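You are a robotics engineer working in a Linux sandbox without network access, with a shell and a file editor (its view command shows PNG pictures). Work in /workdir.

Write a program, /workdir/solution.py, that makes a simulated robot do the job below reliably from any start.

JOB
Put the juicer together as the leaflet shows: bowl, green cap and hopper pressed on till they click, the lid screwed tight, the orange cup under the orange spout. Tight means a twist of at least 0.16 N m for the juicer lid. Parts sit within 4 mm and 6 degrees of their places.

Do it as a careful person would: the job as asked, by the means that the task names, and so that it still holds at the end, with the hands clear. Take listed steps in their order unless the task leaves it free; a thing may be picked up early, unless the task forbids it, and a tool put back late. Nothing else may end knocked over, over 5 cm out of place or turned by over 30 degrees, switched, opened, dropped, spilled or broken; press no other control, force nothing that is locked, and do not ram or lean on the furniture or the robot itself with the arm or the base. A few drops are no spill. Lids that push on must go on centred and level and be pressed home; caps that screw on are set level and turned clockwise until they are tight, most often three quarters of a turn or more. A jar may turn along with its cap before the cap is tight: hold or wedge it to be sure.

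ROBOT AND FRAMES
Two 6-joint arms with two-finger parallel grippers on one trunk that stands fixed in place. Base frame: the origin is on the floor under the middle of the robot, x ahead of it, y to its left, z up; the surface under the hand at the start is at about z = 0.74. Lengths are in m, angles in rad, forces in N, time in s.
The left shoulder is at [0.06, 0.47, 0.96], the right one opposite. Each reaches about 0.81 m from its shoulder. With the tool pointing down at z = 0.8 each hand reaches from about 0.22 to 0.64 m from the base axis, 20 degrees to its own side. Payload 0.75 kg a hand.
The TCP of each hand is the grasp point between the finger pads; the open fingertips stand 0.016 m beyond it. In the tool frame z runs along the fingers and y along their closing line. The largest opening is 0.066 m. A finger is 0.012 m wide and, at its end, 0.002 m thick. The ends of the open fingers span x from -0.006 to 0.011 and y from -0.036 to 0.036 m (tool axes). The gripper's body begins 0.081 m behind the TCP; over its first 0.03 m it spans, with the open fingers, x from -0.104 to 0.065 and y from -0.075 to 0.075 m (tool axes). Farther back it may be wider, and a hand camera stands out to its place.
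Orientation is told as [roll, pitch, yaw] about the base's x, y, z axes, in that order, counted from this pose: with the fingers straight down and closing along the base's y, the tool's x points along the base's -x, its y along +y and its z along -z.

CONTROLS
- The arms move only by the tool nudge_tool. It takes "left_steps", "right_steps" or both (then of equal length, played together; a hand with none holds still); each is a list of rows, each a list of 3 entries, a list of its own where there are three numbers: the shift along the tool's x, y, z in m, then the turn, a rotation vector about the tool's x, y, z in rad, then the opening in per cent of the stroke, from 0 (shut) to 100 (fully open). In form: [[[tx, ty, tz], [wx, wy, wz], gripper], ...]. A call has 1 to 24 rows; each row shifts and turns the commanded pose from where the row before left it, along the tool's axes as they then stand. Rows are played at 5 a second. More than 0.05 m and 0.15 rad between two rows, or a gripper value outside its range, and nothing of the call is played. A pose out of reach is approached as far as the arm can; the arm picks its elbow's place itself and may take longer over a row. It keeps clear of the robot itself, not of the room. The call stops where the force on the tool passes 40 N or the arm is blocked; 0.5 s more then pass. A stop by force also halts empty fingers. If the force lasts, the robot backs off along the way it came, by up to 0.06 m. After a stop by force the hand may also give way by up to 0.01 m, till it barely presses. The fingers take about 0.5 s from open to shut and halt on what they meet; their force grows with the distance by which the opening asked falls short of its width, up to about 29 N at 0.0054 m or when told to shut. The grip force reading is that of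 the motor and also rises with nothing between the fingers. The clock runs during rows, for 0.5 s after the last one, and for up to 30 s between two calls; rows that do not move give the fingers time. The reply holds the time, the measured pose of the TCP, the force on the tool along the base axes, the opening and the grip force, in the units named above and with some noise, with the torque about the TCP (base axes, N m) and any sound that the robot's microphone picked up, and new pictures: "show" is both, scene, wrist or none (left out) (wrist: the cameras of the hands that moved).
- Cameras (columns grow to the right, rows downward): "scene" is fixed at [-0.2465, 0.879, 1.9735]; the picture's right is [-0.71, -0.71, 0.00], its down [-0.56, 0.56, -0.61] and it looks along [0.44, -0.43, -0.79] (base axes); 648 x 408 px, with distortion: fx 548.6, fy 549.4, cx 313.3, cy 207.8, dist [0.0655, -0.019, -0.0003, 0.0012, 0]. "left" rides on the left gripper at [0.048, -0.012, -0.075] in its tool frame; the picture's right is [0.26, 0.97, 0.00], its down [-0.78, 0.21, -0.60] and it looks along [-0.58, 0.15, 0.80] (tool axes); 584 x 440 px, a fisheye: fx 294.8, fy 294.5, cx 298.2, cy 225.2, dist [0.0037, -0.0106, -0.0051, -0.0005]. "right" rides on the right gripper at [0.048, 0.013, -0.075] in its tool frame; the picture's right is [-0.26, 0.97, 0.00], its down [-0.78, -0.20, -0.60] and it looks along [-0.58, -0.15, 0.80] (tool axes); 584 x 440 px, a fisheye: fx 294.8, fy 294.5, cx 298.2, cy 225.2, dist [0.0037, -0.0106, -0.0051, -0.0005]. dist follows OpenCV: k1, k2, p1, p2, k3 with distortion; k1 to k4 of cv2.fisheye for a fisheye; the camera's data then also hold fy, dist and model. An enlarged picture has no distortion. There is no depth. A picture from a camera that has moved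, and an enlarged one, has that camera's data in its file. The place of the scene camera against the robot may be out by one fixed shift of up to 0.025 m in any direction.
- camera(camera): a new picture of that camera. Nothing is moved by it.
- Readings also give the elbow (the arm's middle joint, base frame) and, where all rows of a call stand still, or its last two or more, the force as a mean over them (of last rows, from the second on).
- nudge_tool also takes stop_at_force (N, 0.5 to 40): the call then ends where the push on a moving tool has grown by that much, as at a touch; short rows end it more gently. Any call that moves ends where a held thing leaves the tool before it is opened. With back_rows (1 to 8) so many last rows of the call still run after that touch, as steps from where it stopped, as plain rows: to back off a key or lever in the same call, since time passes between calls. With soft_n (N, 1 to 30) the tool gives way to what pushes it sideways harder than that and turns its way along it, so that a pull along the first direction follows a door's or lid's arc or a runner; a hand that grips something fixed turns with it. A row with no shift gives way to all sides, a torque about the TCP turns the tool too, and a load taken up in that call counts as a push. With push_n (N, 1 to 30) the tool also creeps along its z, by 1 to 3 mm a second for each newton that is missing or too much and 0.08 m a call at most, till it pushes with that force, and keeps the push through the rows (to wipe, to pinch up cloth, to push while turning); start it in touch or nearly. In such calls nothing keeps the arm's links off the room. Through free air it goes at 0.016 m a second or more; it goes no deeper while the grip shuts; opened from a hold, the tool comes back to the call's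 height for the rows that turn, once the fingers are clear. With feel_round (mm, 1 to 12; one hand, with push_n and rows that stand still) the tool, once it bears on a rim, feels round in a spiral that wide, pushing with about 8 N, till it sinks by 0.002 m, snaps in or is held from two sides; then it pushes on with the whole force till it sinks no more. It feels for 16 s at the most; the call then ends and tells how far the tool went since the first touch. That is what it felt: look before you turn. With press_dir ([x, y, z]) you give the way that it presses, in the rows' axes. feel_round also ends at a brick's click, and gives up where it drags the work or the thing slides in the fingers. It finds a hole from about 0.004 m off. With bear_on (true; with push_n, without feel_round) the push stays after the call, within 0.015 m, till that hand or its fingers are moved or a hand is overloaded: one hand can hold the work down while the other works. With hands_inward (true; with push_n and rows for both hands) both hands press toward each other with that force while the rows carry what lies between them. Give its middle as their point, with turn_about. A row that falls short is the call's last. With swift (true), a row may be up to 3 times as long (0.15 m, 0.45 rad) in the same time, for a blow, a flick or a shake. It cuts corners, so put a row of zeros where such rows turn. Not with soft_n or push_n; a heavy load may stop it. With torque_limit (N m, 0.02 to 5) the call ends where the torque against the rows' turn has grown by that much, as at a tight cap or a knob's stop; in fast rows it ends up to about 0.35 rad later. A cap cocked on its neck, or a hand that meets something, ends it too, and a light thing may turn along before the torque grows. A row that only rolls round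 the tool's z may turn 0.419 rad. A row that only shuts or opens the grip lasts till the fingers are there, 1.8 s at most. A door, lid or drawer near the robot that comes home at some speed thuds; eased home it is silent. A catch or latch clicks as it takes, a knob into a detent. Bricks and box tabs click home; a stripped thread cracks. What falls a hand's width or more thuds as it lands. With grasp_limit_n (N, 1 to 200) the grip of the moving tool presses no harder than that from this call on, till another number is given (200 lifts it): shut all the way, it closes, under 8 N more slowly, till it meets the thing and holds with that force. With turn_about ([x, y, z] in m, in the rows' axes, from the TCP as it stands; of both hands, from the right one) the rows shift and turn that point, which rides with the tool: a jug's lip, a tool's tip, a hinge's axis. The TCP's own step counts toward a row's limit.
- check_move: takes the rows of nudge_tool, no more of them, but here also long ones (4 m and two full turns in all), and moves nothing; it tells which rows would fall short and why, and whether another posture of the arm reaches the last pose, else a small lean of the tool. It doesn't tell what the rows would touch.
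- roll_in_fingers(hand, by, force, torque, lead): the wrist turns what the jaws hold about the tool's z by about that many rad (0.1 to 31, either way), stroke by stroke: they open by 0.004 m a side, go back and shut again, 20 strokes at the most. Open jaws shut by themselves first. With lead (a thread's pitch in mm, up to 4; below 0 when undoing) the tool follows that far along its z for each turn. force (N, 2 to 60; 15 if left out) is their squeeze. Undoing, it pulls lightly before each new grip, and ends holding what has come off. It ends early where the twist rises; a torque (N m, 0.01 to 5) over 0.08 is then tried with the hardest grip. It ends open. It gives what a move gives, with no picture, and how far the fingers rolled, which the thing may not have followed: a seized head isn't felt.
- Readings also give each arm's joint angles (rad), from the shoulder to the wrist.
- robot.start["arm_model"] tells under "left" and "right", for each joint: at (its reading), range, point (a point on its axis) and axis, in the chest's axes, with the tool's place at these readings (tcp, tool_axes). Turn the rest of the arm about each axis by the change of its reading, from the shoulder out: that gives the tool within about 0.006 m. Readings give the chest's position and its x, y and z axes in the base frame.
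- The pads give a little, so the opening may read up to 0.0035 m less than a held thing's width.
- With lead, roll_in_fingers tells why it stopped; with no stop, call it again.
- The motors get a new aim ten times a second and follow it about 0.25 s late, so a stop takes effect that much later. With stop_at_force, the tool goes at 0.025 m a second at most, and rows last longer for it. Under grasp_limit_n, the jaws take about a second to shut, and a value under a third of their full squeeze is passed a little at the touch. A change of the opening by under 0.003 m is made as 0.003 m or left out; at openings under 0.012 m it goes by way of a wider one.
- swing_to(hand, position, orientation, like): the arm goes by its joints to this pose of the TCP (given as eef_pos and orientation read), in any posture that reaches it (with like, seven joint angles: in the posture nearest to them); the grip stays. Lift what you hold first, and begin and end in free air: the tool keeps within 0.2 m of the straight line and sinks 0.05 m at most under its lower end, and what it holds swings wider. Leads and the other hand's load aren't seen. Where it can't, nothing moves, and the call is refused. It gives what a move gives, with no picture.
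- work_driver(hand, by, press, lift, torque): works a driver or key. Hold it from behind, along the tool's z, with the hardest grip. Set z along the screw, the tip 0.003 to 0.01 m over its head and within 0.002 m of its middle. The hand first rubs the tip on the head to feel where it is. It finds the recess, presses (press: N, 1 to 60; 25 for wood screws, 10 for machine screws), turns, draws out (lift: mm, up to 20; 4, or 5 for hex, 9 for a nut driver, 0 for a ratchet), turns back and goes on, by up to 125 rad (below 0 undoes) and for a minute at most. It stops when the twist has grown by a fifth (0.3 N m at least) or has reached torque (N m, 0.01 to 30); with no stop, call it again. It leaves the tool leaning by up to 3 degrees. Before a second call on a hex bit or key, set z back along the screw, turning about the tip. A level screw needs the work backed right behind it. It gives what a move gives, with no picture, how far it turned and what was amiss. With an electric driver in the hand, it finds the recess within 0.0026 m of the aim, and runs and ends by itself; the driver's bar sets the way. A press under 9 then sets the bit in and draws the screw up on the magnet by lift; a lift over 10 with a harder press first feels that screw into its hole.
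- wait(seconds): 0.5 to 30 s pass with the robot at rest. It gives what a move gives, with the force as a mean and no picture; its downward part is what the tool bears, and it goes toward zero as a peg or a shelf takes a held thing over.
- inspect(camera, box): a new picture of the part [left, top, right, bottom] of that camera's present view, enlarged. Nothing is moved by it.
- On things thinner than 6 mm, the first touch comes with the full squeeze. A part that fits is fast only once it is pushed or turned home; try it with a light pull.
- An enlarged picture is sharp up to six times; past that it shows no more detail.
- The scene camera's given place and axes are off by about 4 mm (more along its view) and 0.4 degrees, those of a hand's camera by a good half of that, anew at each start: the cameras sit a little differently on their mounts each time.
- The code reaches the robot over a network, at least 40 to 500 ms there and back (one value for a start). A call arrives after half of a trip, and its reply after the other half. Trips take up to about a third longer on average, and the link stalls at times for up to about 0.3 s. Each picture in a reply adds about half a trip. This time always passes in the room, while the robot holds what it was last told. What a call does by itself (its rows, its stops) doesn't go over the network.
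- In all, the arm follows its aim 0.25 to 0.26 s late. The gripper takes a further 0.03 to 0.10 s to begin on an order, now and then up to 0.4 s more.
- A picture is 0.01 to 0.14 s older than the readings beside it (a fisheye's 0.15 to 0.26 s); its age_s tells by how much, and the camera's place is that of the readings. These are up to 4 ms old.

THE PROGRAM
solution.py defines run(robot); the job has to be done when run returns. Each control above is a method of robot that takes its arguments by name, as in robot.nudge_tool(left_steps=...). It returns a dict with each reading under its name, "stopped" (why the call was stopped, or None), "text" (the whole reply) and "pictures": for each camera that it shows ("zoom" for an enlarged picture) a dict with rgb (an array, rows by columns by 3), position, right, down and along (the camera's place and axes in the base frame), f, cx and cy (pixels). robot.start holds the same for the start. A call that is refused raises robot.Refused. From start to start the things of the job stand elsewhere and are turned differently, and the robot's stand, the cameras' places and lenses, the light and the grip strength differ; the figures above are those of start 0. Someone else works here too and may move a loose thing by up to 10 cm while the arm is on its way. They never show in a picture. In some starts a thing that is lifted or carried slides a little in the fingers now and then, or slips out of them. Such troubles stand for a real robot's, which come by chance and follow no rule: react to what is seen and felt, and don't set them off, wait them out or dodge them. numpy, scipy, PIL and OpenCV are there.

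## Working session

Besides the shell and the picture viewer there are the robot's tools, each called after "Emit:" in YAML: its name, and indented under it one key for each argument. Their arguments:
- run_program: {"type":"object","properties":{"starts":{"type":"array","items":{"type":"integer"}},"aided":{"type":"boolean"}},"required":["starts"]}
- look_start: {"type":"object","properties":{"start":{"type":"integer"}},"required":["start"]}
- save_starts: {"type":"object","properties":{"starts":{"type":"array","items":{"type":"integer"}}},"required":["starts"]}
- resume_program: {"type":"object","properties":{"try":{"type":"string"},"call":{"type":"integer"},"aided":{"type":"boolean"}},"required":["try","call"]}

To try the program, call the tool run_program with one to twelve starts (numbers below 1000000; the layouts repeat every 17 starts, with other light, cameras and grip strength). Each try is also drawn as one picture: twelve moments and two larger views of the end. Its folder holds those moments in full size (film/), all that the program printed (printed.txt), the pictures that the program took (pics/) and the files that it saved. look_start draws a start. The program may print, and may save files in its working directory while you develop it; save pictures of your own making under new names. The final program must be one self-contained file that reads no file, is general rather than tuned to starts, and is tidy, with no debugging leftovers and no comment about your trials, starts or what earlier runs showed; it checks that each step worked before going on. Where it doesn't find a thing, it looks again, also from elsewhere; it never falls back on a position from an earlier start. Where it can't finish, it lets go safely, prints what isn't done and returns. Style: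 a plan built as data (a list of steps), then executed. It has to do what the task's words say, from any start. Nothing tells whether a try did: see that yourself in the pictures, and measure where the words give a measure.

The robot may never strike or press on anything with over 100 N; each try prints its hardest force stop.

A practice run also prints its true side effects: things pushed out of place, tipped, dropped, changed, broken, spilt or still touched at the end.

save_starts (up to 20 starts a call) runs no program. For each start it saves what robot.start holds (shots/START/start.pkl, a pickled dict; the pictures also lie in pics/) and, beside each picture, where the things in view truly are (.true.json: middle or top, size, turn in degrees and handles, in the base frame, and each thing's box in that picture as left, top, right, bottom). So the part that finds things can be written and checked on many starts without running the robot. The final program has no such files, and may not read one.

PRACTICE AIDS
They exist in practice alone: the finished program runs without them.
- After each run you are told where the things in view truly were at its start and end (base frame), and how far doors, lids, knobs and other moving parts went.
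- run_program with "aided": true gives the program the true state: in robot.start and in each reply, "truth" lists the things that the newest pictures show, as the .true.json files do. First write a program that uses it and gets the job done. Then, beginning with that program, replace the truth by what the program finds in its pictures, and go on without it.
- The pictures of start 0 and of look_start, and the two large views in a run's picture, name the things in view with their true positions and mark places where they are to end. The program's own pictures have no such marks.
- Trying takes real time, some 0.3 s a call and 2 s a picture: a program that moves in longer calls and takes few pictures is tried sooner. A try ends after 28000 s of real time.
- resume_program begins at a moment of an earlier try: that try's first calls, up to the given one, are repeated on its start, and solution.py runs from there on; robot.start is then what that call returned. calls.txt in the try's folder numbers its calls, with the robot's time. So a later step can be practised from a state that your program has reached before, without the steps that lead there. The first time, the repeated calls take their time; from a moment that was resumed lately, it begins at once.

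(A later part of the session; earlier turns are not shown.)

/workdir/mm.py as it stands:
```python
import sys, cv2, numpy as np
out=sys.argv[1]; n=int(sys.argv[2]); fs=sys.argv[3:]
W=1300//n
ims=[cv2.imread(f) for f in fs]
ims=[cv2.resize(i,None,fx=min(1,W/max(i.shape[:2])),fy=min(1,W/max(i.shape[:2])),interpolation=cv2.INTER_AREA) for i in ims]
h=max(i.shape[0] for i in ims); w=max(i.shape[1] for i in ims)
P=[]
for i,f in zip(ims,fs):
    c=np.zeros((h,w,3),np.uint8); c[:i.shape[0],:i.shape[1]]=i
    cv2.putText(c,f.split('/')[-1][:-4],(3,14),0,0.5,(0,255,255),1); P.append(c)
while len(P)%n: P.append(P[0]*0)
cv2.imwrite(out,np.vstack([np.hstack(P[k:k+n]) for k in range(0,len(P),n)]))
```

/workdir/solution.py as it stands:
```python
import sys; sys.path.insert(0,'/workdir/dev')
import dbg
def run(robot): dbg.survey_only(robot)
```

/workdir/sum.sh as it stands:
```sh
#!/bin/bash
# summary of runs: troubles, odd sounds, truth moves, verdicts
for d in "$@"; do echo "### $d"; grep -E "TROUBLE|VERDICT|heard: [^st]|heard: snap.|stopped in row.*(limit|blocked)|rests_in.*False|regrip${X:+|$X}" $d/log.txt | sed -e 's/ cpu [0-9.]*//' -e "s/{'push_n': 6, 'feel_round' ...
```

```bash
cd /workdir/runs; sed -n '/^== cap call 1[57]/,/rests_in/p' 035_start9/log.txt | cut -c1-150 | tail -14;  sed -n '/^== cap call 159/,/rests_in/p' 035_start11/log.txt | cut -c1-150 | head -12; ls 035_start9/o | grep -E "^1[78]"; ls 035_start11/o | grep -E "^1[67]"
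```

```text
== cap call 173 t=305.8
  plan_route [173 t=305.8] cpu 0.1 left cost 0.30 direct True tilt 11 target [492.4 119.5 863. ]
  vantage [173 t=305.8] cpu 0.0 0.35 shift [0. 0.]
   [175] check_hold cap 0.54 n=291 d=[ 0.1 -0.1 -0.1] [-0.2 -0.2 -0. ]
   [176] sight base 0.60 n=1905 d=[2.4 1.2 1.1] [ 0.2  0.5 -0.7]
   [179] check_hold cap 0.55 n=289 d=[-0.1  0.1  0.1] [0.1 0.2 0. ]
   [180] sight base 0.57 n=2067 d=[ 0.1  0.6 -0.2] [ 0.  -0.1 -0. ]
  offer [186 t=322.0] cpu 1.2 REL cap est [-0.2  1.  12.1] true [-1.6  2.9 13. ] tilt 2
  lower [187 t=324.6] cpu 0.0 {} F [ 1.7 -1.3  7.6] w 0.0214
   [188] check_hold cap 0.32 n=280 d=[ 0.7 -1.3 -2.1] [ 0.9  6.3 -0.2]
   [189] check_hold cap 0.54 n=323 d=[-0.7  1.4  4.6] [-12.   -8.4   0.2]
  rests_in [189 t=324.6] cpu 0.0 False 14.6 REL cap est [-0.5  3.2  7.2] true [-2.6  3.9  2. ] tilt 17
== cap call 159 t=269.4
  plan_route [159 t=269.4] cpu 0.1 left cost 0.50 direct True tilt 23 target [540.8 375.5 863. ]
  vantage [159 t=269.4] cpu 0.0 0.25 shift [0. 0.]
   [161] check_hold cap 0.61 n=278 d=[ 0.4 -0.3 -0.2] [-0.2 -0.5 -0. ]
   [162] sight base 0.75 n=1653 d=[ -2.6 -10.5   2.8] [-0.3  0.9  0.4]
   [165] check_hold cap 0.63 n=277 d=[ 0.  -0.1 -0.1] [-0.  0. -0.]
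   [166] sight base 0.72 n=1742 d=[0.4 0.9 0.3] [ 0.2 -0.  -0.1]
  offer [173 t=288.2] cpu 1.1 REL cap est [-0.  -0.2 12.7] true [ 0.3 -3.4 13. ] tilt 1
  lower [174 t=291.0] cpu 0.0 {} F [-2.3  0.2  6.7] w 0.0216
   [175] check_hold cap 0.85 n=312 d=[-0.7  1.3  2.4] [-5.4 -4.9  0. ]
  rests_in [175 t=291.0] cpu 0.0 False 7.5 REL cap est [-0.5 -1.6  8.3] true [-0.7 -3.4  6. ] tilt 7
173_check_hold_cap.jpg
173_check_hold_cap.pkl
175_check_hold_cap.jpg
175_check_hold_cap.pkl
176_sight_base.jpg
176_sight_base.pkl
179_check_hold_cap.jpg
179_check_hold_cap.pkl
180_sight_base.jpg
180_sight_base.pkl
188_check_hold_cap.jpg
188_check_hold_cap.pkl
189_check_hold_cap.jpg
189_check_hold_cap.pkl
161_check_hold_cap.jpg
161_check_hold_cap.pkl
162_sight_base.jpg
162_sight_base.pkl
165_check_hold_cap.jpg
165_check_hold_cap.pkl
166_sight_base.jpg
166_sight_base.pkl
175_check_hold_cap.jpg
175_check_hold_cap.pkl
177_check_hold_cap.jpg
177_check_hold_cap.pkl
179_check_hold_cap.jpg
179_check_hold_cap.pkl
```

```bash
cd /workdir; python mm.py v/a.png 3 runs/035_start9/o/{179_check_hold_cap,180_sight_base,189_check_hold_cap}.jpg runs/035_start11/o/{165_check_hold_cap,166_sight_base,175_check_hold_cap}.jpg
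```

```text
(no output)
```

View /workdir/v/a.png

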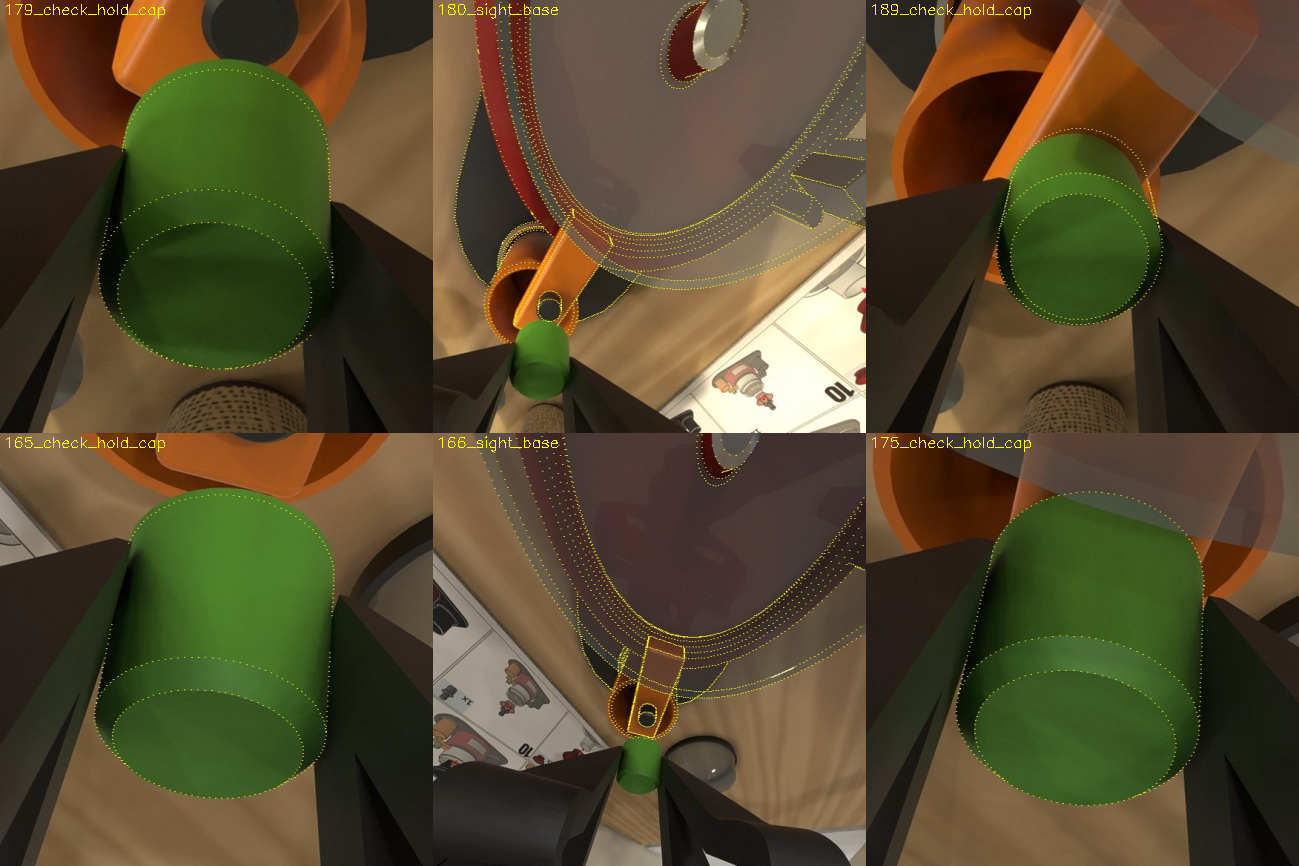

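```bash
cd /workdir; cp dev/stub.txt solution.py
```

```text
(no output)
```

Emit:
run_program:
  starts: [31,32,33,43,37,44]
  aided: true

```text
start 31: the program ran to its end; ended at 1021 s after 613 calls; force stops 1, the hardest at 40 N; side effects: none; picture: runs/041_start31/film.png
truly, at the start (base frame, m): juicer base middle [0.43, 0.301, 0.802], turned 14.0 degrees; juice cup middle [0.393, -0.265, 0.779], turned 136.0 degrees; pulp cup middle [0.312, -0.165, 0.779], turned -69.0 degrees; wiper frame middle [0.408, 0.757, 0.775], turned -172.0 degrees; juicer strainer middle [0.472, 0.093, 0.782], turned 132.0 degrees; juicer auger middle [0.279, -0.047, 0.787], turned -25.0 degrees; food pusher middle [0.511, -0.036, 0.786], turned -96.0 degrees; juicer bowl middle [0.305, 0.552, 0.77], turned -98.0 degrees; drip stop cap middle [0.321, 0.134, 0.751], turned 157.0 degrees; juicer lid middle [0.624, 0.569, 0.792], turned -86.0 degrees; juicer hopper middle [0.543, -0.218, 0.758], turned 78.0 degrees
truly, at the end (base frame, m): juicer base middle [0.43, 0.3, 0.802], turned 14.0 degrees; juice cup middle [0.546, 0.327, 0.791], turned -121.0 degrees; pulp cup middle [0.315, 0.271, 0.791], turned 3.0 degrees; wiper frame middle [0.429, 0.301, 0.875], turned 130.0 degrees; juicer strainer middle [0.43, 0.3, 0.883], turned 177.0 degrees; juicer auger middle [0.43, 0.3, 0.891], turned 50.0 degrees; food pusher middle [0.432, 0.299, 0.994], turned -68.0 degrees; juicer bowl middle [0.431, 0.313, 0.865], turned 16.0 degrees; drip stop cap middle [0.52, 0.325, 0.874], turned -139.0 degrees; juicer lid middle [0.431, 0.3, 0.938], turned -154.0 degrees; juicer hopper middle [0.431, 0.3, 0.996], turned -163.0 degrees
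hopper: a part did not click
The juicer is put together.

start 32: the program ran to its end; ended at 833 s after 556 calls; force stops 0; side effects: none; picture: runs/041_start32/film.png
truly, at the start (base frame, m): juicer base middle [0.348, 0.106, 0.802], turned 2.0 degrees; juice cup middle [0.43, -0.099, 0.779], turned 155.0 degrees; pulp cup middle [0.265, -0.261, 0.779], turned -49.0 degrees; wiper frame middle [0.529, 0.566, 0.775], turned -33.0 degrees; juicer strainer middle [0.616, -0.155, 0.782], turned -22.0 degrees; juicer auger middle [0.328, -0.052, 0.787], turned 178.0 degrees; food pusher middle [0.42, -0.215, 0.786], turned 121.0 degrees; juicer bowl middle [0.276, 0.425, 0.77], turned -105.0 degrees; drip stop cap middle [0.338, -0.155, 0.751], turned -127.0 degrees; juicer lid middle [0.494, 0.352, 0.792], turned 151.0 degrees; juicer hopper middle [0.509, -0.339, 0.758], turned 164.0 degrees; juicer leaflet middle [0.704, 0.139, 0.873], turned -90.0 degrees
truly, at the end (base frame, m): juicer base middle [0.348, 0.105, 0.802], turned 2.0 degrees; juice cup middle [0.467, 0.109, 0.791], turned -55.0 degrees; pulp cup middle [0.229, 0.099, 0.791], turned 147.0 degrees; wiper frame middle [0.348, 0.105, 0.875], turned -95.0 degrees; juicer strainer middle [0.349, 0.105, 0.883], turned 115.0 degrees; juicer auger middle [0.349, 0.105, 0.891], turned -180.0 degrees; food pusher middle [0.35, 0.105, 0.995], turned -177.0 degrees; juicer bowl middle [0.35, 0.118, 0.865], turned 3.0 degrees; drip stop cap middle [0.44, 0.11, 0.874], turned 70.0 degrees; juicer lid middle [0.348, 0.105, 0.938], turned 92.0 degrees; juicer hopper middle [0.348, 0.105, 0.997], turned 143.0 degrees; white bake box lid flap middle [0.357, -0.993, 0.741],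 turned to 0.0 degrees (shut 90.0, open 0.0); white bake box lid middle [0.357, -1.094, 0.741], turned to 0.0 degrees (shut 90.0, open 0.0); white bake box left lid wing middle [0.261, -1.091, 0.741], turned to 0.0 degrees (shut 90.0, open 0.0); white bake box right lid wing middle [0.453, -1.091, 0.741], turned to 0.0 degrees (shut 90.0, open 0.0); white bake box back wall middle [0.357, -1.201, 0.741], turned to -0.0 degrees (shut 90.0, open 0.0)
truly, parts that move: white bake box lid flap turns from 90 (shut) to 0 (open) degrees: 0 at the start, 0 to 0 on the way, 0 at the end; white bake box lid turns from 90 (shut) to 0 (open) degrees: 0 at the start, 0 to 0 on the way, 0 at the end; white bake box left lid wing turns from 90 (shut) to 0 (open) degrees: 0 at the start, 0 to 0 on the way, 0 at the end; white bake box right lid wing turns from 90 (shut) to 0 (open) degrees: 0 at the start, 0 to 0 on the way, 0 at the end; white bake box back wall turns from 90 (shut) to 0 (open) degrees: -0 at the start, -0 to -0 on the way, -0 at the end
cap: the cap sits badly
The juicer is put together.

start 33: the program ran to its end; ended at 1937 s after 1848 calls; force stops 0; side effects: none; picture: runs/041_start33/film.png
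truly, at the start (base frame, m): juicer base middle [0.437, 0.203, 0.802], turned -93.0 degrees; juice cup middle [0.308, -0.126, 0.779], turned 171.0 degrees; pulp cup middle [0.288, -0.282, 0.779], turned -52.0 degrees; wiper frame middle [0.479, 0.713, 0.775], turned 30.0 degrees; juicer strainer middle [0.545, -0.051, 0.782], turned -70.0 degrees; juicer auger middle [0.268, 0.106, 0.787], turned -105.0 degrees; food pusher middle [0.249, -0.032, 0.786], turned 124.0 degrees; juicer bowl middle [0.273, 0.513, 0.77], turned -103.0 degrees; drip stop cap middle [0.314, 0.258, 0.751], turned 23.0 degrees; juicer lid middle [0.455, 0.478, 0.792], turned -96.0 degrees; juicer hopper middle [0.501, -0.253, 0.758], turned -117.0 degrees; juicer leaflet middle [0.678, 0.334, 0.873], turned -88.0 degrees
truly, at the end (base frame, m): 
strainer: the right arm was stopped in row 16 (right hand): the held thing left the tool
strainer: no arm can bring the strainer to its place
strainer: the strainer is not where it was
strainer: no arm can bring the strainer to its place
strainer: the strainer is not where it was
strainer: the strainer is not where it was
strainer: the strainer is not where it was
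strainer: the strainer is not where it was
strainer: the strainer is not where it was
strainer: no arm can bring the strainer to its place
Not done (too many troubles): strainer, auger, lid, hopper, pusher

start 43: the program ran to its end; ended at 276 s after 168 calls; force stops 0; side effects: none; picture: runs/041_start43/film.png
truly, at the start (base frame, m): juicer base middle [0.482, 0.207, 0.802], turned -88.0 degrees; juice cup middle [0.429, -0.141, 0.779], turned -24.0 degrees; pulp cup middle [0.318, -0.237, 0.779], turned 12.0 degrees; wiper frame middle [0.655, 0.616, 0.775], turned -83.0 degrees; juicer strainer middle [0.597, -0.077, 0.782], turned 6.0 degrees; juicer auger middle [0.396, -0.028, 0.787], turned 140.0 degrees; food pusher middle [0.499, -0.044, 0.786], turned -80.0 degrees; juicer bowl middle [0.363, 0.567, 0.77], turned -86.0 degrees; drip stop cap middle [0.318, 0.058, 0.751], turned -9.0 degrees; juicer lid middle [0.547, 0.459, 0.792], turned -98.0 degrees; juicer hopper middle [0.636, -0.238, 0.758], turned -165.0 degrees
truly, at the end (base frame, m): juicer base middle [0.482, 0.207, 0.802], turned -88.0 degrees; juice cup middle [0.485, 0.087, 0.791], turned -38.0 degrees; pulp cup middle [0.318, -0.237, 0.779], turned 12.0 degrees; wiper frame middle [0.655, 0.616, 0.775], turned -83.0 degrees; juicer strainer middle [0.597, -0.077, 0.782], turned 6.0 degrees; juicer auger middle [0.396, -0.028, 0.787], turned 140.0 degrees; food pusher middle [0.499, -0.044, 0.786], turned -80.0 degrees; juicer bowl middle [0.363, 0.567, 0.77], turned -86.0 degrees; drip stop cap middle [0.318, 0.058, 0.751], turned -9.0 degrees; juicer lid middle [0.547, 0.459, 0.792], turned -98.0 degrees; juicer hopper middle [0.636, -0.238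, 0.758], turned -165.0 degrees
pulp cup: the pulp cup is not where it was
pulp cup: the pulp cup is not where it was
pulp cup: the pulp cup is not where it was
pulp cup: the pulp cup is not where it was
pulp cup: the pulp cup is not where it was
pulp cup: the pulp cup is not where it was
pulp cup: the pulp cup is not where it was
pulp cup: the pulp cup is not where it was
pulp cup: the pulp cup is not where it was
pulp cup: the pulp cup is not where it was
Not done (too many troubles): pulp cup, bowl, cap, wiper, strainer, auger, lid, hopper, pusher

start 37: the program ran to its end; ended at 588 s after 433 calls; force stops 0; side effects: none; picture: runs/041_start37/film.png
truly, at the start (base frame, m): juicer base middle [0.346, 0.349, 0.802], turned -4.0 degrees; juice cup middle [0.363, -0.088, 0.779], turned 126.0 degrees; pulp cup middle [0.238, -0.048, 0.779], turned 116.0 degrees; wiper frame middle [0.433, 0.764, 0.775], turned 45.0 degrees; juicer strainer middle [0.409, 0.091, 0.782], turned 107.0 degrees; juicer auger middle [0.282, 0.175, 0.787], turned -178.0 degrees; food pusher middle [0.383, 0.203, 0.786], turned 29.0 degrees; juicer bowl middle [0.255, 0.634, 0.77], turned 94.0 degrees; drip stop cap middle [0.452, 0.201, 0.751], turned -76.0 degrees; juicer lid middle [0.496, 0.551, 0.792], turned 107.0 degrees; juicer hopper middle [0.567, -0.096, 0.758], turned -133.0 degrees
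truly, at the end (base frame, m): juicer base middle [0.346, 0.349, 0.802], turned -4.0 degrees; juice cup middle [0.463, 0.34, 0.791], turned 36.0 degrees; pulp cup middle [0.228, 0.356, 0.791], turned 106.0 degrees; wiper frame middle [0.346, 0.349, 0.875], turned -17.0 degrees; juicer strainer middle [0.348, 0.348, 0.883], turned 125.0 degrees; juicer auger middle [0.346, 0.349, 0.891], turned -14.0 degrees; food pusher middle [0.345, 0.347, 0.995], turned 43.0 degrees; juicer bowl middle [0.35, 0.36, 0.865], turned -4.0 degrees; drip stop cap middle [0.438, 0.343, 0.874], turned -33.0 degrees; juicer lid middle [0.346, 0.349, 0.938], turned 48.0 degrees; juicer hopper middle [0.346, 0.349, 0.997], turned -56.0 degrees
wiper: the left arm was stopped in row 4 (left hand): the held thing left the tool
wiper: the left arm was stopped in row 4 (left hand): the held thing left the tool
The juicer is put together.

start 44: the program ran to its end; ended at 894 s after 574 calls; force stops 0; side effects: none; picture: runs/041_start44/film.png
truly, at the start (base frame, m): juicer base middle [0.449, 0.167, 0.802], turned -106.0 degrees; juice cup middle [0.467, -0.102, 0.779], turned 90.0 degrees; pulp cup middle [0.32, -0.331, 0.779], turned 162.0 degrees; wiper frame middle [0.497, 0.714, 0.775], turned 44.0 degrees; juicer strainer middle [0.619, -0.13, 0.782], turned -174.0 degrees; juicer auger middle [0.29, -0.116, 0.787], turned 95.0 degrees; food pusher middle [0.278, 0.141, 0.786], turned 173.0 degrees; juicer bowl middle [0.303, 0.503, 0.77], turned -89.0 degrees; drip stop cap middle [0.41, -0.228, 0.751], turned 170.0 degrees; juicer lid middle [0.484, 0.429, 0.792], turned 170.0 degrees; juicer hopper middle [0.542, -0.304, 0.758], turned 2.0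 degrees
truly, at the end (base frame, m): juicer base middle [0.448, 0.167, 0.802], turned -107.0 degrees; juice cup middle [0.416, 0.053, 0.791], turned 86.0 degrees; pulp cup middle [0.484, 0.281, 0.791], turned -64.0 degrees; wiper frame middle [0.449, 0.167, 0.875], turned -20.0 degrees; juicer strainer middle [0.448, 0.168, 0.883], turned 165.0 degrees; juicer auger middle [0.448, 0.166, 0.891], turned 122.0 degrees; food pusher middle [0.448, 0.167, 0.995], turned -147.0 degrees; juicer bowl middle [0.459, 0.161, 0.865], turned -107.0 degrees; drip stop cap middle [0.421, 0.079, 0.874], turned -175.0 degrees; juicer lid middle [0.448, 0.167, 0.938], turned 108.0 degrees; juicer hopper middle [0.448, 0.167, 0.997], turned 95.0 degrees
strainer: the left arm was stopped in row 1 (left hand): the held thing left the tool
The juicer is put together.
```

```bash
cd /workdir/runs; W=170 ../sum.sh 041_*
```

```text
### 041_start31
  rests_in [263 t=405.5] False 6.6 REL cap est [-0.5 -0.6  9.3] true [ 1.7 -1.2  5. ] tilt 7
   [418 t=660.2] {'push_n': 6} heard: pop
   [493 t=803.4] {'push_n': 6} heard: pop
  rests_in [494 t=803.4] False 0.1 REL hopper est [0.8 0.7 8.6] true [2.  1.  8.8] tilt 0
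  rests_in [496 t=817.1] False 2.7 REL hopper est [-4.2  5.4  3.5] true [-4.   6.   0.8] tilt 3
  rests_in [506 t=829.4] False 0.9 REL hopper est [ 0.8 -0.6 12.4] true [ 1.  -1.  11.8] tilt 1
   [537 t=885.7] {'push_n': 30} stopped in row 1 (left hand): the force on the tool passed its limit at 40 N (the readings are from after the stop); the commanded pose is
!! hopper a part did not click
   [598 t=990.5] {'push_n': 6} heard: pop
VERDICT OK [] snaps 6 t 1020.8 base [-1, 0] 0d leaf [-5, 2] 1d
### 041_start32
  rests_in [233 t=348.3] False 5.3 REL cap est [-0.7 -0.3  4.2] true [1.1 0.5 0. ] tilt 6
  rests_in [244 t=369.3] False 0.6 REL cap est [-0.1 -0.2  5.1] true [0.1 0.6 2. ] tilt 0
!! cap the cap sits badly
  rests_in [274 t=399.4] False 6.7 REL cap est [-1.4  0.5  4.5] true [1.1 0.6 0. ] tilt 7
VERDICT OK [] snaps 3 t 832.9 base [-4, -1] 0d leaf [-4, -5] 0d
### 041_start33
  rests_in [210 t=265.6] False 2.7 REL cap est [0.4 0.7 9.1] true [ 1.3 -0.2  6. ] tilt 4
!! strainer the right arm was stopped in row 16 (right hand): the held thing left the tool
!! strainer no arm can bring the strainer to its place
!! strainer the strainer is not where it was
!! strainer no arm can bring the strainer to its place
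      5 !! strainer the strainer is not where it was
!! strainer no arm can bring the strainer to its place
VERDICT FAIL ['strainer [  99.  -254.   -85.3] tilt 7', 'auger [-169.  -97. -104.] tilt 0', 'lid [  18.   275.  -145.2] tilt 0', 'hopper [  64.  -456.  -238.2] tilt 0', '
### 041_start37
  rests_in [159 t=185.5] False 5.2 REL cap est [-0.9  0.3  4.1] true [ 1.2 -1.   0. ] tilt 6
      2 !! wiper the left arm was stopped in row 4 (left hand): the held thing left the tool
VERDICT OK [] snaps 3 t 588.2 base [2, 1] 1d leaf [-3, -4] -0d
### 041_start43
     10 !! pulp cup the pulp cup is not where it was
VERDICT FAIL ['pulp cup [-159.9 -562.   -12. ] tilt 0', 'bowl [-131.7  362.1  -95.2] tilt 0', 'cap [-167.2  -57.1 -123. ] tilt 0', 'wiper [ 173.   409.  -100.3] tilt 0', 
### 041_start44
!! strainer the left arm was stopped in row 1 (left hand): the held thing left the tool
  rests_in [518 t=809.2] False 1.3 REL hopper est [ 2.3 -0.  11.7] true [ 3.   1.  11.8] tilt 1
VERDICT OK [] snaps 3 t 893.1 base [1, 0] 0d leaf [-7, -7] 0d
```

```bash
cd /workdir/runs; awk '/^== pulp cup/{p=1} p' 041_start43/log.txt | head -30 | cut -c1-200
```

```text
== pulp cup call 84 t=134.0
  plan_route [84 t=134.0] cpu 0.5 right cost 2.49 direct False tilt 0 target [340. -80. 740.] 0
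   [87] sight pulp cup 0.67 n=291 d=[ 7.2  3.3 -1.7] [ 3.  -4.8 -0. ]
   [91] sight pulp cup 0.36 n=490 d=[-1.5 -1.2  0.6] [-1.4  2.4  0. ]
!! TROUBLE pulp cup the pulp cup is not where it was
  recover [91 t=148.7] cpu 0.0 
== pulp cup call 91 t=148.7
   [94] seek pulp cup 0.86 n=434 d=[1.9 3.  1. ] [ 0.  0. -0.]
  scan [94 t=153.5] cpu 0.5 missing [] base [5, 6] -0d bowl [6, 8] -1d lid [4, 5] wipe [5, 8] stra [7, 9] hopp [6, 7] auge [6, 14] cap [4, 6] push [4, 6] pulp [4, 7] leaf [8, 8] 1d
== pulp cup call 94 t=153.5
  plan_route [94 t=153.5] cpu 0.5 right cost 2.49 direct False tilt 0 target [340. -80. 740.] 0
   [96] sight pulp cup 0.56 n=315 d=[-2.4 -3.2 -2.9] [ 1.  -2.3 -0. ]
   [99] sight pulp cup 0.30 n=474 d=[ 5.1  0.6 -3. ] [-0.6  0.4  0. ]
!! TROUBLE pulp cup the pulp cup is not where it was
  recover [99 t=162.0] cpu 0.0 
== pulp cup call 99 t=162.0
   [102] seek pulp cup 0.87 n=434 d=[1.9 2.9 1. ] [ 0.  0. -0.]
  scan [102 t=167.0] cpu 0.5 missing [] base [5, 6] -0d bowl [6, 8] -1d lid [4, 5] wipe [5, 8] stra [7, 9] hopp [6, 7] auge [6, 14] cap [4, 6] push [4, 6] pulp [4, 7] leaf [8, 8] 1d
== pulp cup call 102 t=167.0
  plan_route [102 t=167.0] cpu 0.5 right cost 2.52 direct False tilt 0 target [340. -80. 740.] 0
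   [104] sight pulp cup 0.58 n=314 d=[-5.6 -3.7 -1.8] [ 0.5 -1.8 -0. ]
   [107] sight pulp cup 0.28 n=471 d=[ 6.6 -0.3 -4.2] [-0.1  1.1  0. ]
!! TROUBLE pulp cup the pulp cup is not where it was
  recover [107 t=175.3] cpu 0.0 
== pulp cup call 107 t=175.3
   [110] seek pulp cup 0.86 n=434 d=[1.9 2.9 1.1] [ 0.  0. -0.]
  scan [110 t=180.3] cpu 0.4 missing [] base [5, 6] -0d bowl [6, 8] -1d lid [4, 5] wipe [5, 8] stra [7, 9] hopp [6, 7] auge [6, 14] cap [4, 6] push [4, 6] pulp [4, 7] leaf [8, 8] 1d
== pulp cup call 110 t=180.3
  plan_route [110 t=180.3] cpu 0.5 right cost 2.58 direct False tilt 0 target [340. -80. 740.] 0
   [112] sight pulp cup 0.51 n=321 d=[-7.6 -4.7  1.2] [ 0.6 -1.3  0. ]
```

```bash
cd /workdir; python mm.py v/a.png 3 runs/041_start43/o/{087_sight*,091_sight*,099_sight*}.jpg; grep -n "calibrate" runs/041_start43/log.txt
```

```text
27:   [29] calibrate tips 0.59 n=309 d=[2.2 0.  0.4] [-0.1 -0.   0.1]
36:   [35] calibrate tips 0.69 n=304 d=[-1.2  0.2 -1.6] [ 0.  -0.1  0. ]
```

View /workdir/v/a.png

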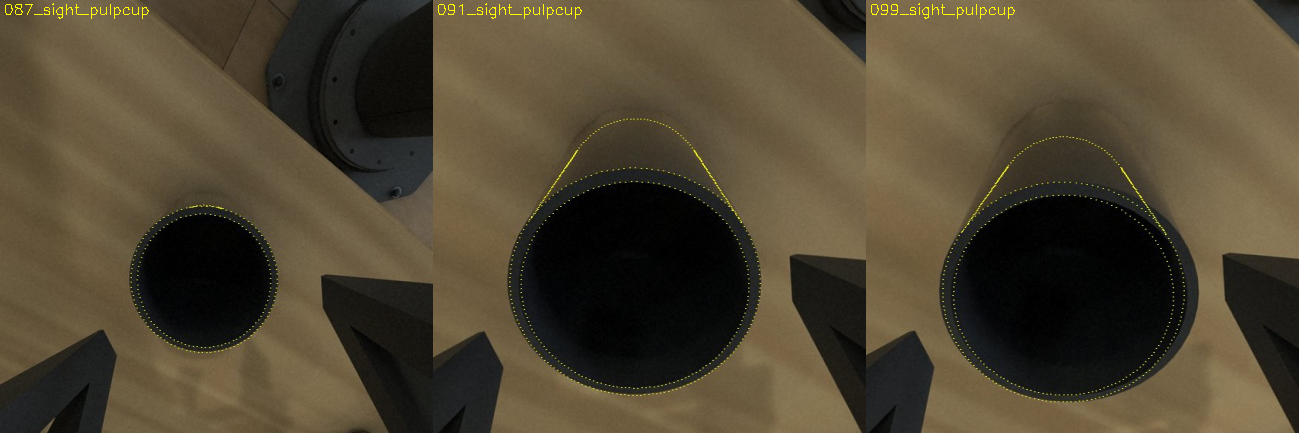

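```bash
cd /workdir/runs; f(){ sed -e 's/ cpu [0-9.]*//' -e 's/ t=[0-9.]*//' | cut -c1-${1:-170}; }; awk '/^== wiper/{p=1} /^== strainer/{p=0} p' 041_start37/log.txt | grep -v seek | head -34 | f 150; echo; awk '/^== strainer/{p=1} p' 041_start33/log.txt | grep -v "seek\|review\|recover" | sed -e 's/base \[.*stra/stra/' | head -50 | f
```

```text
== wiper call 167
  plan_route [167] left cost 0.98 direct True tilt 0 target [348.2 350.  840.3] 0
   [169] sight wiper 0.86 n=642 d=[-0.8  3.6 -0.2] [ 0.2  0.4 -0. ]
   [170] review lid 0.73 n=1185 d=[-1.   0.6  0.4] [ 0.1  0.1 -0. ]
   [172] sight wiper 0.84 n=815 d=[-0.4  0.7 -0.5] [ 0.1 -0.   0. ]
   [178] check_hold wiper 0.77 n=760 d=[ 0.1 -1.4  0. ] [-0.1 -0.1  0.5]
  pick [178] w 0.0045 f 33.0
== wiper call 178
  plan_route [178] left cost 1.00 direct True tilt 0 target [348.2 350.  840.3] 0
  vantage [178] 0.56 shift [0. 0.]
   [179] {} stopped in row 4 (left hand): the held thing left the tool; the commanded pose is now the measured one [2.7, 1.7, 1.3]
!! TROUBLE wiper the left arm was stopped in row 4 (left hand): the held thing left the tool
  recover [182] 
== wiper call 182
  scan [187] missing ['wiper'] base [2, 1] 0d lid [3, 1] stra [4, 3] hopp [1, 0] auge [1, 3] push [1, 0] leaf [-3, -4] -0d wipe [2, 1, 3] tilt 0/0
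   [190] sight lid 0.74 n=1214 d=[ 0.9 -3.7  0.3] [-0.1  0.  -0. ]
  scan [193] missing [] base [2, 1] 0d lid [3, 1] stra [4, 3] hopp [1, 0] auge [1, 3] push [1, 0] leaf [-3, -4] -0d wipe [3, 0]
== wiper call 193
  plan_route [193] left cost 0.98 direct True tilt 0 target [348.2 350.  840.3] 0
   [195] sight wiper 0.88 n=640 d=[-0.7  1.9 -0.3] [-0.1 -0.   0. ]
   [196] review lid 0.71 n=1185 d=[-1.   0.9  0.2] [ 0.1  0.1 -0. ]
   [198] sight wiper 0.85 n=731 d=[-0.1  0.4 -0.2] [0.1 0.1 0. ]
   [203] check_hold wiper 0.80 n=758 d=[-4.  -2.1 -0.1] [-0.1 -0.  -3.2]
  pick [203] w 0.0048 f 32.7
== wiper call 203
  plan_route [203] left cost 1.07 direct True tilt 0 target [348.2 350.  840.3] 0
  vantage [203] 0.51 shift [0. 0.]
   [204] {} stopped in row 4 (left hand): the held thing left the tool; the commanded pose is now the measured one [2.4, 2.8, 2.2]
!! TROUBLE wiper the left arm was stopped in row 4 (left hand): the held thing left the tool
  recover [207] 
== wiper call 207
  scan [212] missing ['wiper'] base [2, 1] 0d lid [3, 1] stra [4, 3] hopp [1, 0] auge [1, 3] push [1, 0] leaf [-3, -4] -0d wipe [2, 1, 4] tilt 0/0
  scan [217] missing [] base [2, 1] 0d lid [3, 1] stra [4, 3] hopp [1, 0] auge [1, 3] push [1, 0] leaf [-3, -4] -0d wipe [4, -1]
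== wiper call 217

== strainer call 249
  plan_route [249] right cost 3.01 direct False tilt 24 target [340.  -0. 740.] 0
   [253] sight strainer 0.77 n=417 d=[-5.2  2.2 -4.3] [-0.1  0.7  0. ]
   [256] sight strainer 0.75 n=512 d=[-0.2  0.6  0.7] [ 0.3 -0.  -0. ]
   [264] check_hold strainer 0.73 n=535 d=[-7.7  6.7 -3.6] [3.6 5.  0.7]
  pick [264] w 0.0072 f 32.3
== strainer call 264
  plan_route [264] right cost 2.26 direct False tilt 25 target [340.  -0. 740.] 0
   [265] {} heard: thud | stopped in row 16 (right hand): the held thing left the tool; the commanded pose is now the measured one [0.6, 0.2, 0.4]
!! TROUBLE strainer the right arm was stopped in row 16 (right hand): the held thing left the tool
== strainer call 268
  scan [282] missing ['strainer'] stra [-194, 51, -23] tilt 0/7
   [284] sight pusher 0.81 n=364 d=[12.8 -1.8  0.9] [-0.2 -1.1 -0. ]
  scan [321] missing [] stra [324, 1003, -22] tilt 11/7
== strainer call 321
!! TROUBLE strainer no arm can bring the strainer to its place
== strainer call 321
  scan [335] missing ['strainer'] stra [324, 1003, -22] tilt 11/7
  scan [350] missing ['strainer'] stra [-40, -48, -35] tilt 66/7
   [354] sight hopper 0.89 n=740 d=[-6.1  0.3  0.9] [ 0.3 -0.5 -0.3]
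  scan [391] missing ['strainer'] stra [-40, -48, -35] tilt 66/7
   [394] sight lid 0.67 n=1253 d=[2.2 4.6 2.9] [ 0.3 -0.6  0.2]
  scan [396] missing ['strainer'] stra [-40, -48, -35] tilt 66/7
   [399] sight hopper 0.89 n=731 d=[-0.9 -1.4 -0.5] [ 0.1 -0.  -0.1]
  scan [436] missing ['strainer'] stra [-40, -48, -35] tilt 66/7
   [439] sight lid 0.67 n=1072 d=[2.7 3.6 0.3] [ 0.5 -0.   0.3]
  scan [476] missing ['strainer'] stra [-40, -48, -35] tilt 66/7
   [479] sight hopper 0.84 n=768 d=[ 9.  -4.8  1.4] [ 0.  -0.2 -0.9]
  scan [516] missing [] stra [-278, -486, -23] tilt 109/7
== strainer call 516
  plan_route [516] right cost 5.34 direct False tilt 48 target [ 280. -120.  740.] 0
   [518] sight strainer 0.06 n=379 d=[ -1.7 -11.1 -17.3] [10.8  0.1  0.8]
!! TROUBLE strainer the strainer is not where it was
== strainer call 518
  scan [533] missing ['strainer'] stra [-278, -486, -23] tilt 109/7
  scan [548] missing ['strainer'] stra [-45, -35, -27] tilt 68/7
   [552] sight hopper 0.90 n=638 d=[-6.1  4.1 -1.6] [ 0.2  0.3 -0.2]
  scan [589] missing [] stra [315, 300, -28] tilt 71/7
== strainer call 589
!! TROUBLE strainer no arm can bring the strainer to its place
== strainer call 589
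  scan [603] missing ['strainer'] stra [315, 300, -28] tilt 71/7
  scan [618] missing ['strainer'] stra [315, 300, -28] tilt 71/7
  scan [620] missing ['strainer'] stra [315, 300, -28] tilt 71/7
   [622] sight base 0.58 n=2035 d=[ 1.8 -2.7 -1. ] [-0.5 -0.5  0.9]
  scan [624] missing ['strainer'] stra [315, 300, -28] tilt 71/7
   [627] sight hopper 0.88 n=726 d=[-1.9 -3.9 -0.1] [-0.2  0.1 -0.2]
  scan [664] missing ['strainer'] stra [315, 300, -28] tilt 71/7
   [667] sight lid 0.67 n=1078 d=[-2.6  3.4 -1.1] [ 0.7  0.1 -0.2]
  scan [703] missing ['strainer'] stra [315, 300, -28] tilt 71/7
```

```bash
cd /workdir; ls runs/041_start33/pics | sed -n 1,2000p | grep -E "^2(6[4-9]|7[0-2]|8[3-7]).*png" | tr '\n' ' '; ls runs/041_start33/film; grep -E "^\s+\[(2[6-9][0-9]|3[01][0-9]|32[01])\] seek" runs/041_start33/log.txt | awk '{printf "%s%s/%s ",$1,$4,$5}'
```

```text
266_zoom.png 267_zoom.png 270_zoom.png 271_zoom.png 284_zoom.png 00_0s.png
01_50s.png
02_121s.png
03_193s.png
04_302s.png
05_468s.png
06_715s.png
07_879s.png
08_1084s.png
09_1333s.png
10_1728s.png
11_1937s.png
[271]0.27/n=554 [272]0.25/n=550 [273]0.34/n=351 [274]0.22/n=518 [275]0.28/n=547 [276]0.15/n=454 [277]0.32/n=463 [278]0.37/n=403 [279]0.38/n=436 [280]0.39/n=514 [281]0.32/n=388 [282]0.33/n=445 [286]0.21/n=231 [287]0.21/n=200 [288]0.21/n=243 [289]0.20/n=181 [290]0.23/n=214 [291]0.18/n=444 [292]0.19/n=304 [293]0.45/n=176 [294]0.29/n=245 [295]0.42/n=341 [296]0.10/n=94 [297]0.54/n=126 [298]0.12/n=242 [299]0.28/n=307 [300]0.48/n=143 [301]0.15/n=206 [302]0.43/n=370 [303]0.22/n=303 [304]0.10/n=173 [305]0.16/n=224 [306]0.02/n=135 [307]0.12/n=243 [308]0.35/n=59 [309]0.23/n=138 [310]0.49/n=203 [311]0.15/n=209 [312]0.16/n=185 [313]0.32/n=331 [314]0.34/n=512 [315]0.18/n=104 [316]0.21/n=147 [317]0.42/n=356 [318]0.20/n=133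 [319]0.12/n=128 [320]0.22/n=144 [321]0.13/n=108 
```

View /workdir/runs/041_start33/film.png

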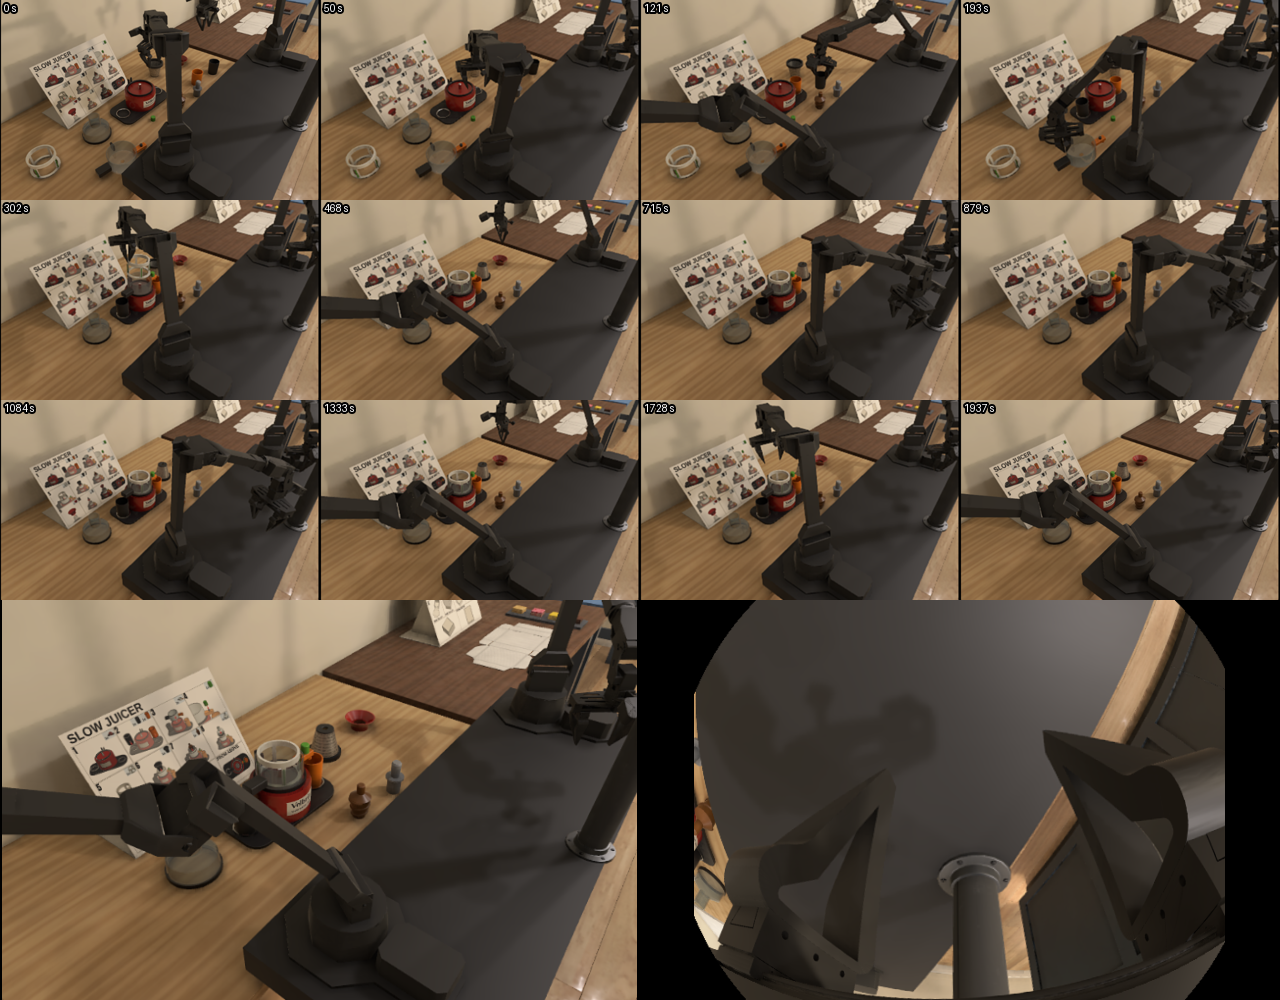

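```bash
cd /workdir/runs; for d in 041_start{31,32,33,37,44}; do echo "# $d"; awk '/^== cap/{p=1} /^== wiper/{p=0} p' $d/log.txt | grep -E "offer|lower.*feel|rests_in|snap|check_hold|look_in|press|TROUBLE|push " | sed -e 's/ cpu [0-9.]*//' -e 's/REL cap//' -e 's/ t=[0-9.]*//' -e 's/check_hold cap//' -e 's/ q5.*//' | grep -B1 -A9 -m1 offer | cut -c1-100; done
```

```text
# 041_start31
   [254]  0.83 n=162 d=[-0.1  0.2  0.3] [ 0.2  0.  -0. ]
  offer [261]  est [-0.8 -0.6 12.5] true [-0.3 -1.2 11. ] tilt 1
   [263]  0.82 n=171 d=[-1.1  2.3  1.3] [ 6.4  2.5 -0. ]
  rests_in [263] False 6.6  est [-0.5 -0.6  9.3] true [ 1.7 -1.2  5. ] tilt 7
  lower [264] {'feel_round': 4} F [-6.7  1.3  9.1] w 0.0211
   [265]  0.84 n=170 d=[-0.1 -0.2  2.4] [-7.1 -3.5 -0. ]
  rests_in [265] True 2.2  est [-1.6  0.3  4.6] true [-0.3 -1.2  1. ] tilt 2
    push 8 z 890.2 F [-8.3  2.  10.5]
    push 12 z 890.1 F [-5.1  0.7 15.6]
    push 16 z 889.9 F [-2.6  0.3 20.3]
   [270] {'push_n': 20} heard: snap
# 041_start32
   [223]  0.85 n=154 d=[0.  0.1 0.1] [ 0.2 -0.1 -0. ]
  offer [231]  est [ 0.5 -0.6 11.7] true [ 1.1  0.5 10. ] tilt 1
   [233]  0.90 n=168 d=[ 1.5 -0.5  1.4] [-1.8 -5.4 -0. ]
  rests_in [233] False 5.3  est [-0.7 -0.3  4.2] true [1.1 0.5 0. ] tilt 6
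  lower [234] {'feel_round': 4} F [ 1.4 -1.6  2.7] w 0.0204
   [235]  0.89 n=174 d=[ 1.2 -0.3  5.8] [ 1.6  4.9 -0. ]
  rests_in [235] True 0.6  est [-0.3 -0.2  4.5] true [0.1 0.5 2. ] tilt 1
    push 8 z 878.7 F [ 2.3 -1.  10.9]
    push 12 z 878.7 F [-0.7  1.3 12.1]
    push 16 z 878.5 F [-2.2  2.9 18.4]
    push 20 z 878.5 F [-3.2  5.3 21.9]
# 041_start33
   [202]  0.80 n=168 d=[-0.1  0.1 -0.1] [ 0.3  0.3 -0. ]
  offer [208]  est [ 0.   1.4 13.4] true [ 1.3  0.8 12. ] tilt 0
   [210]  0.82 n=172 d=[-1.  -0.8  3.1] [-2.6  2.4 -0. ]
  rests_in [210] False 2.7  est [0.4 0.7 9.1] true [ 1.3 -0.2  6. ] tilt 4
  lower [211] {'feel_round': 4} F [-1.2 -1.   3.4] w 0.0215
   [212]  0.80 n=179 d=[-0.2  0.3  1.7] [ 2.8 -1.9 -0. ]
  rests_in [212] True 0.7  est [0.  0.9 4. ] true [ 1.3 -0.2  1. ] tilt 1
    push 8 z 885.0 F [-1.9  1.8  9.8]
    push 12 z 884.9 F [-1.7  0.  15.8]
    push 16 z 884.7 F [-2.9  1.8 17. ]
   [217] {'push_n': 20} heard: snap
# 041_start37
   [150]  0.79 n=161 d=[-0.1  0.1  0.1] [0.1 0.  0. ]
  offer [157]  est [ 0.1  0.1 13. ] true [ 1.2  0.  11. ] tilt 1
   [159]  0.85 n=173 d=[-1.4  1.5  1.7] [ 4.3  3.3 -0. ]
  rests_in [159] False 5.2  est [-0.9  0.3  4.1] true [ 1.2 -1.   0. ] tilt 6
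  lower [160] {'feel_round': 4} F [-8.   0.6  9.4] w 0.0213
   [161]  0.84 n=189 d=[-2.   2.1  5.7] [-2.  -2.4 -0. ]
  rests_in [161] True 1.7  est [-0.1  0.8  3.6] true [1.2 0.  1. ] tilt 2
    push 8 z 883.0 F [-4.   0.  10.7]
    push 12 z 882.9 F [-4.9  0.7 13.7]
   [165] {'push_n': 16} heard: snap
    push 16 z 882.0 F [-7.7  1.5 21.9]
# 041_start44
   [216]  0.77 n=161 d=[-0.   0.1  0.1] [ 0.2  0.  -0. ]
  offer [223]  est [-0.1 -0.8 13.1] true [-0.8 -0.8 11. ] tilt 1
   [225]  0.84 n=169 d=[-0.1  1.3  2.6] [ 0.7 -0.1 -0. ]
  rests_in [225] True 0.2  est [-0.   0.4  3.6] true [-0.8  0.2  1. ] tilt 1
    push 8 z 887.9 F [-4.7  3.6 10. ]
    push 12 z 887.9 F [-1.4  1.  16.4]
    push 16 z 887.8 F [-2.2  2.4 19. ]
    push 20 z 887.7 F [-1.8  0.2 20.8]
   [231] {'push_n': 24} heard: snap
    push 24 z 886.2 F [-7.   5.7 23.7]
```

```bash
cd /workdir; ls runs/041_start32/o | grep -E "^2[34]" | tr '\n' ' '; python mm.py v/a.png 4 runs/041_start32/o/{22[0-9]_check*,233_check*,244_look*cap.jpg} runs/041_start37/o/15[0-9]_check* 2>&1 | tail -1; ls runs/041_start32/o/{22[0-9]_check*,233_check*,244_look*cap.jpg} runs/041_start37/o/15[0-9]_check*
```

```text
233_check_hold_cap.jpg 235_check_hold_cap.jpg 244_look_in_seat_cap2.jpg 244_sight_base.jpg 246_sight_cap.jpg 247_review_auger2.jpg 247_review_base.jpg 249_sight_cap.jpg AttributeError: 'NoneType' object has no attribute 'shape'
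runs/041_start32/o/223_check_hold_cap.jpg
runs/041_start32/o/233_check_hold_cap.jpg
runs/041_start37/o/150_check_hold_cap.jpg
runs/041_start37/o/159_check_hold_cap.jpgls: cannot access 'runs/041_start32/o/244_look*cap.jpg': No such file or directory
```

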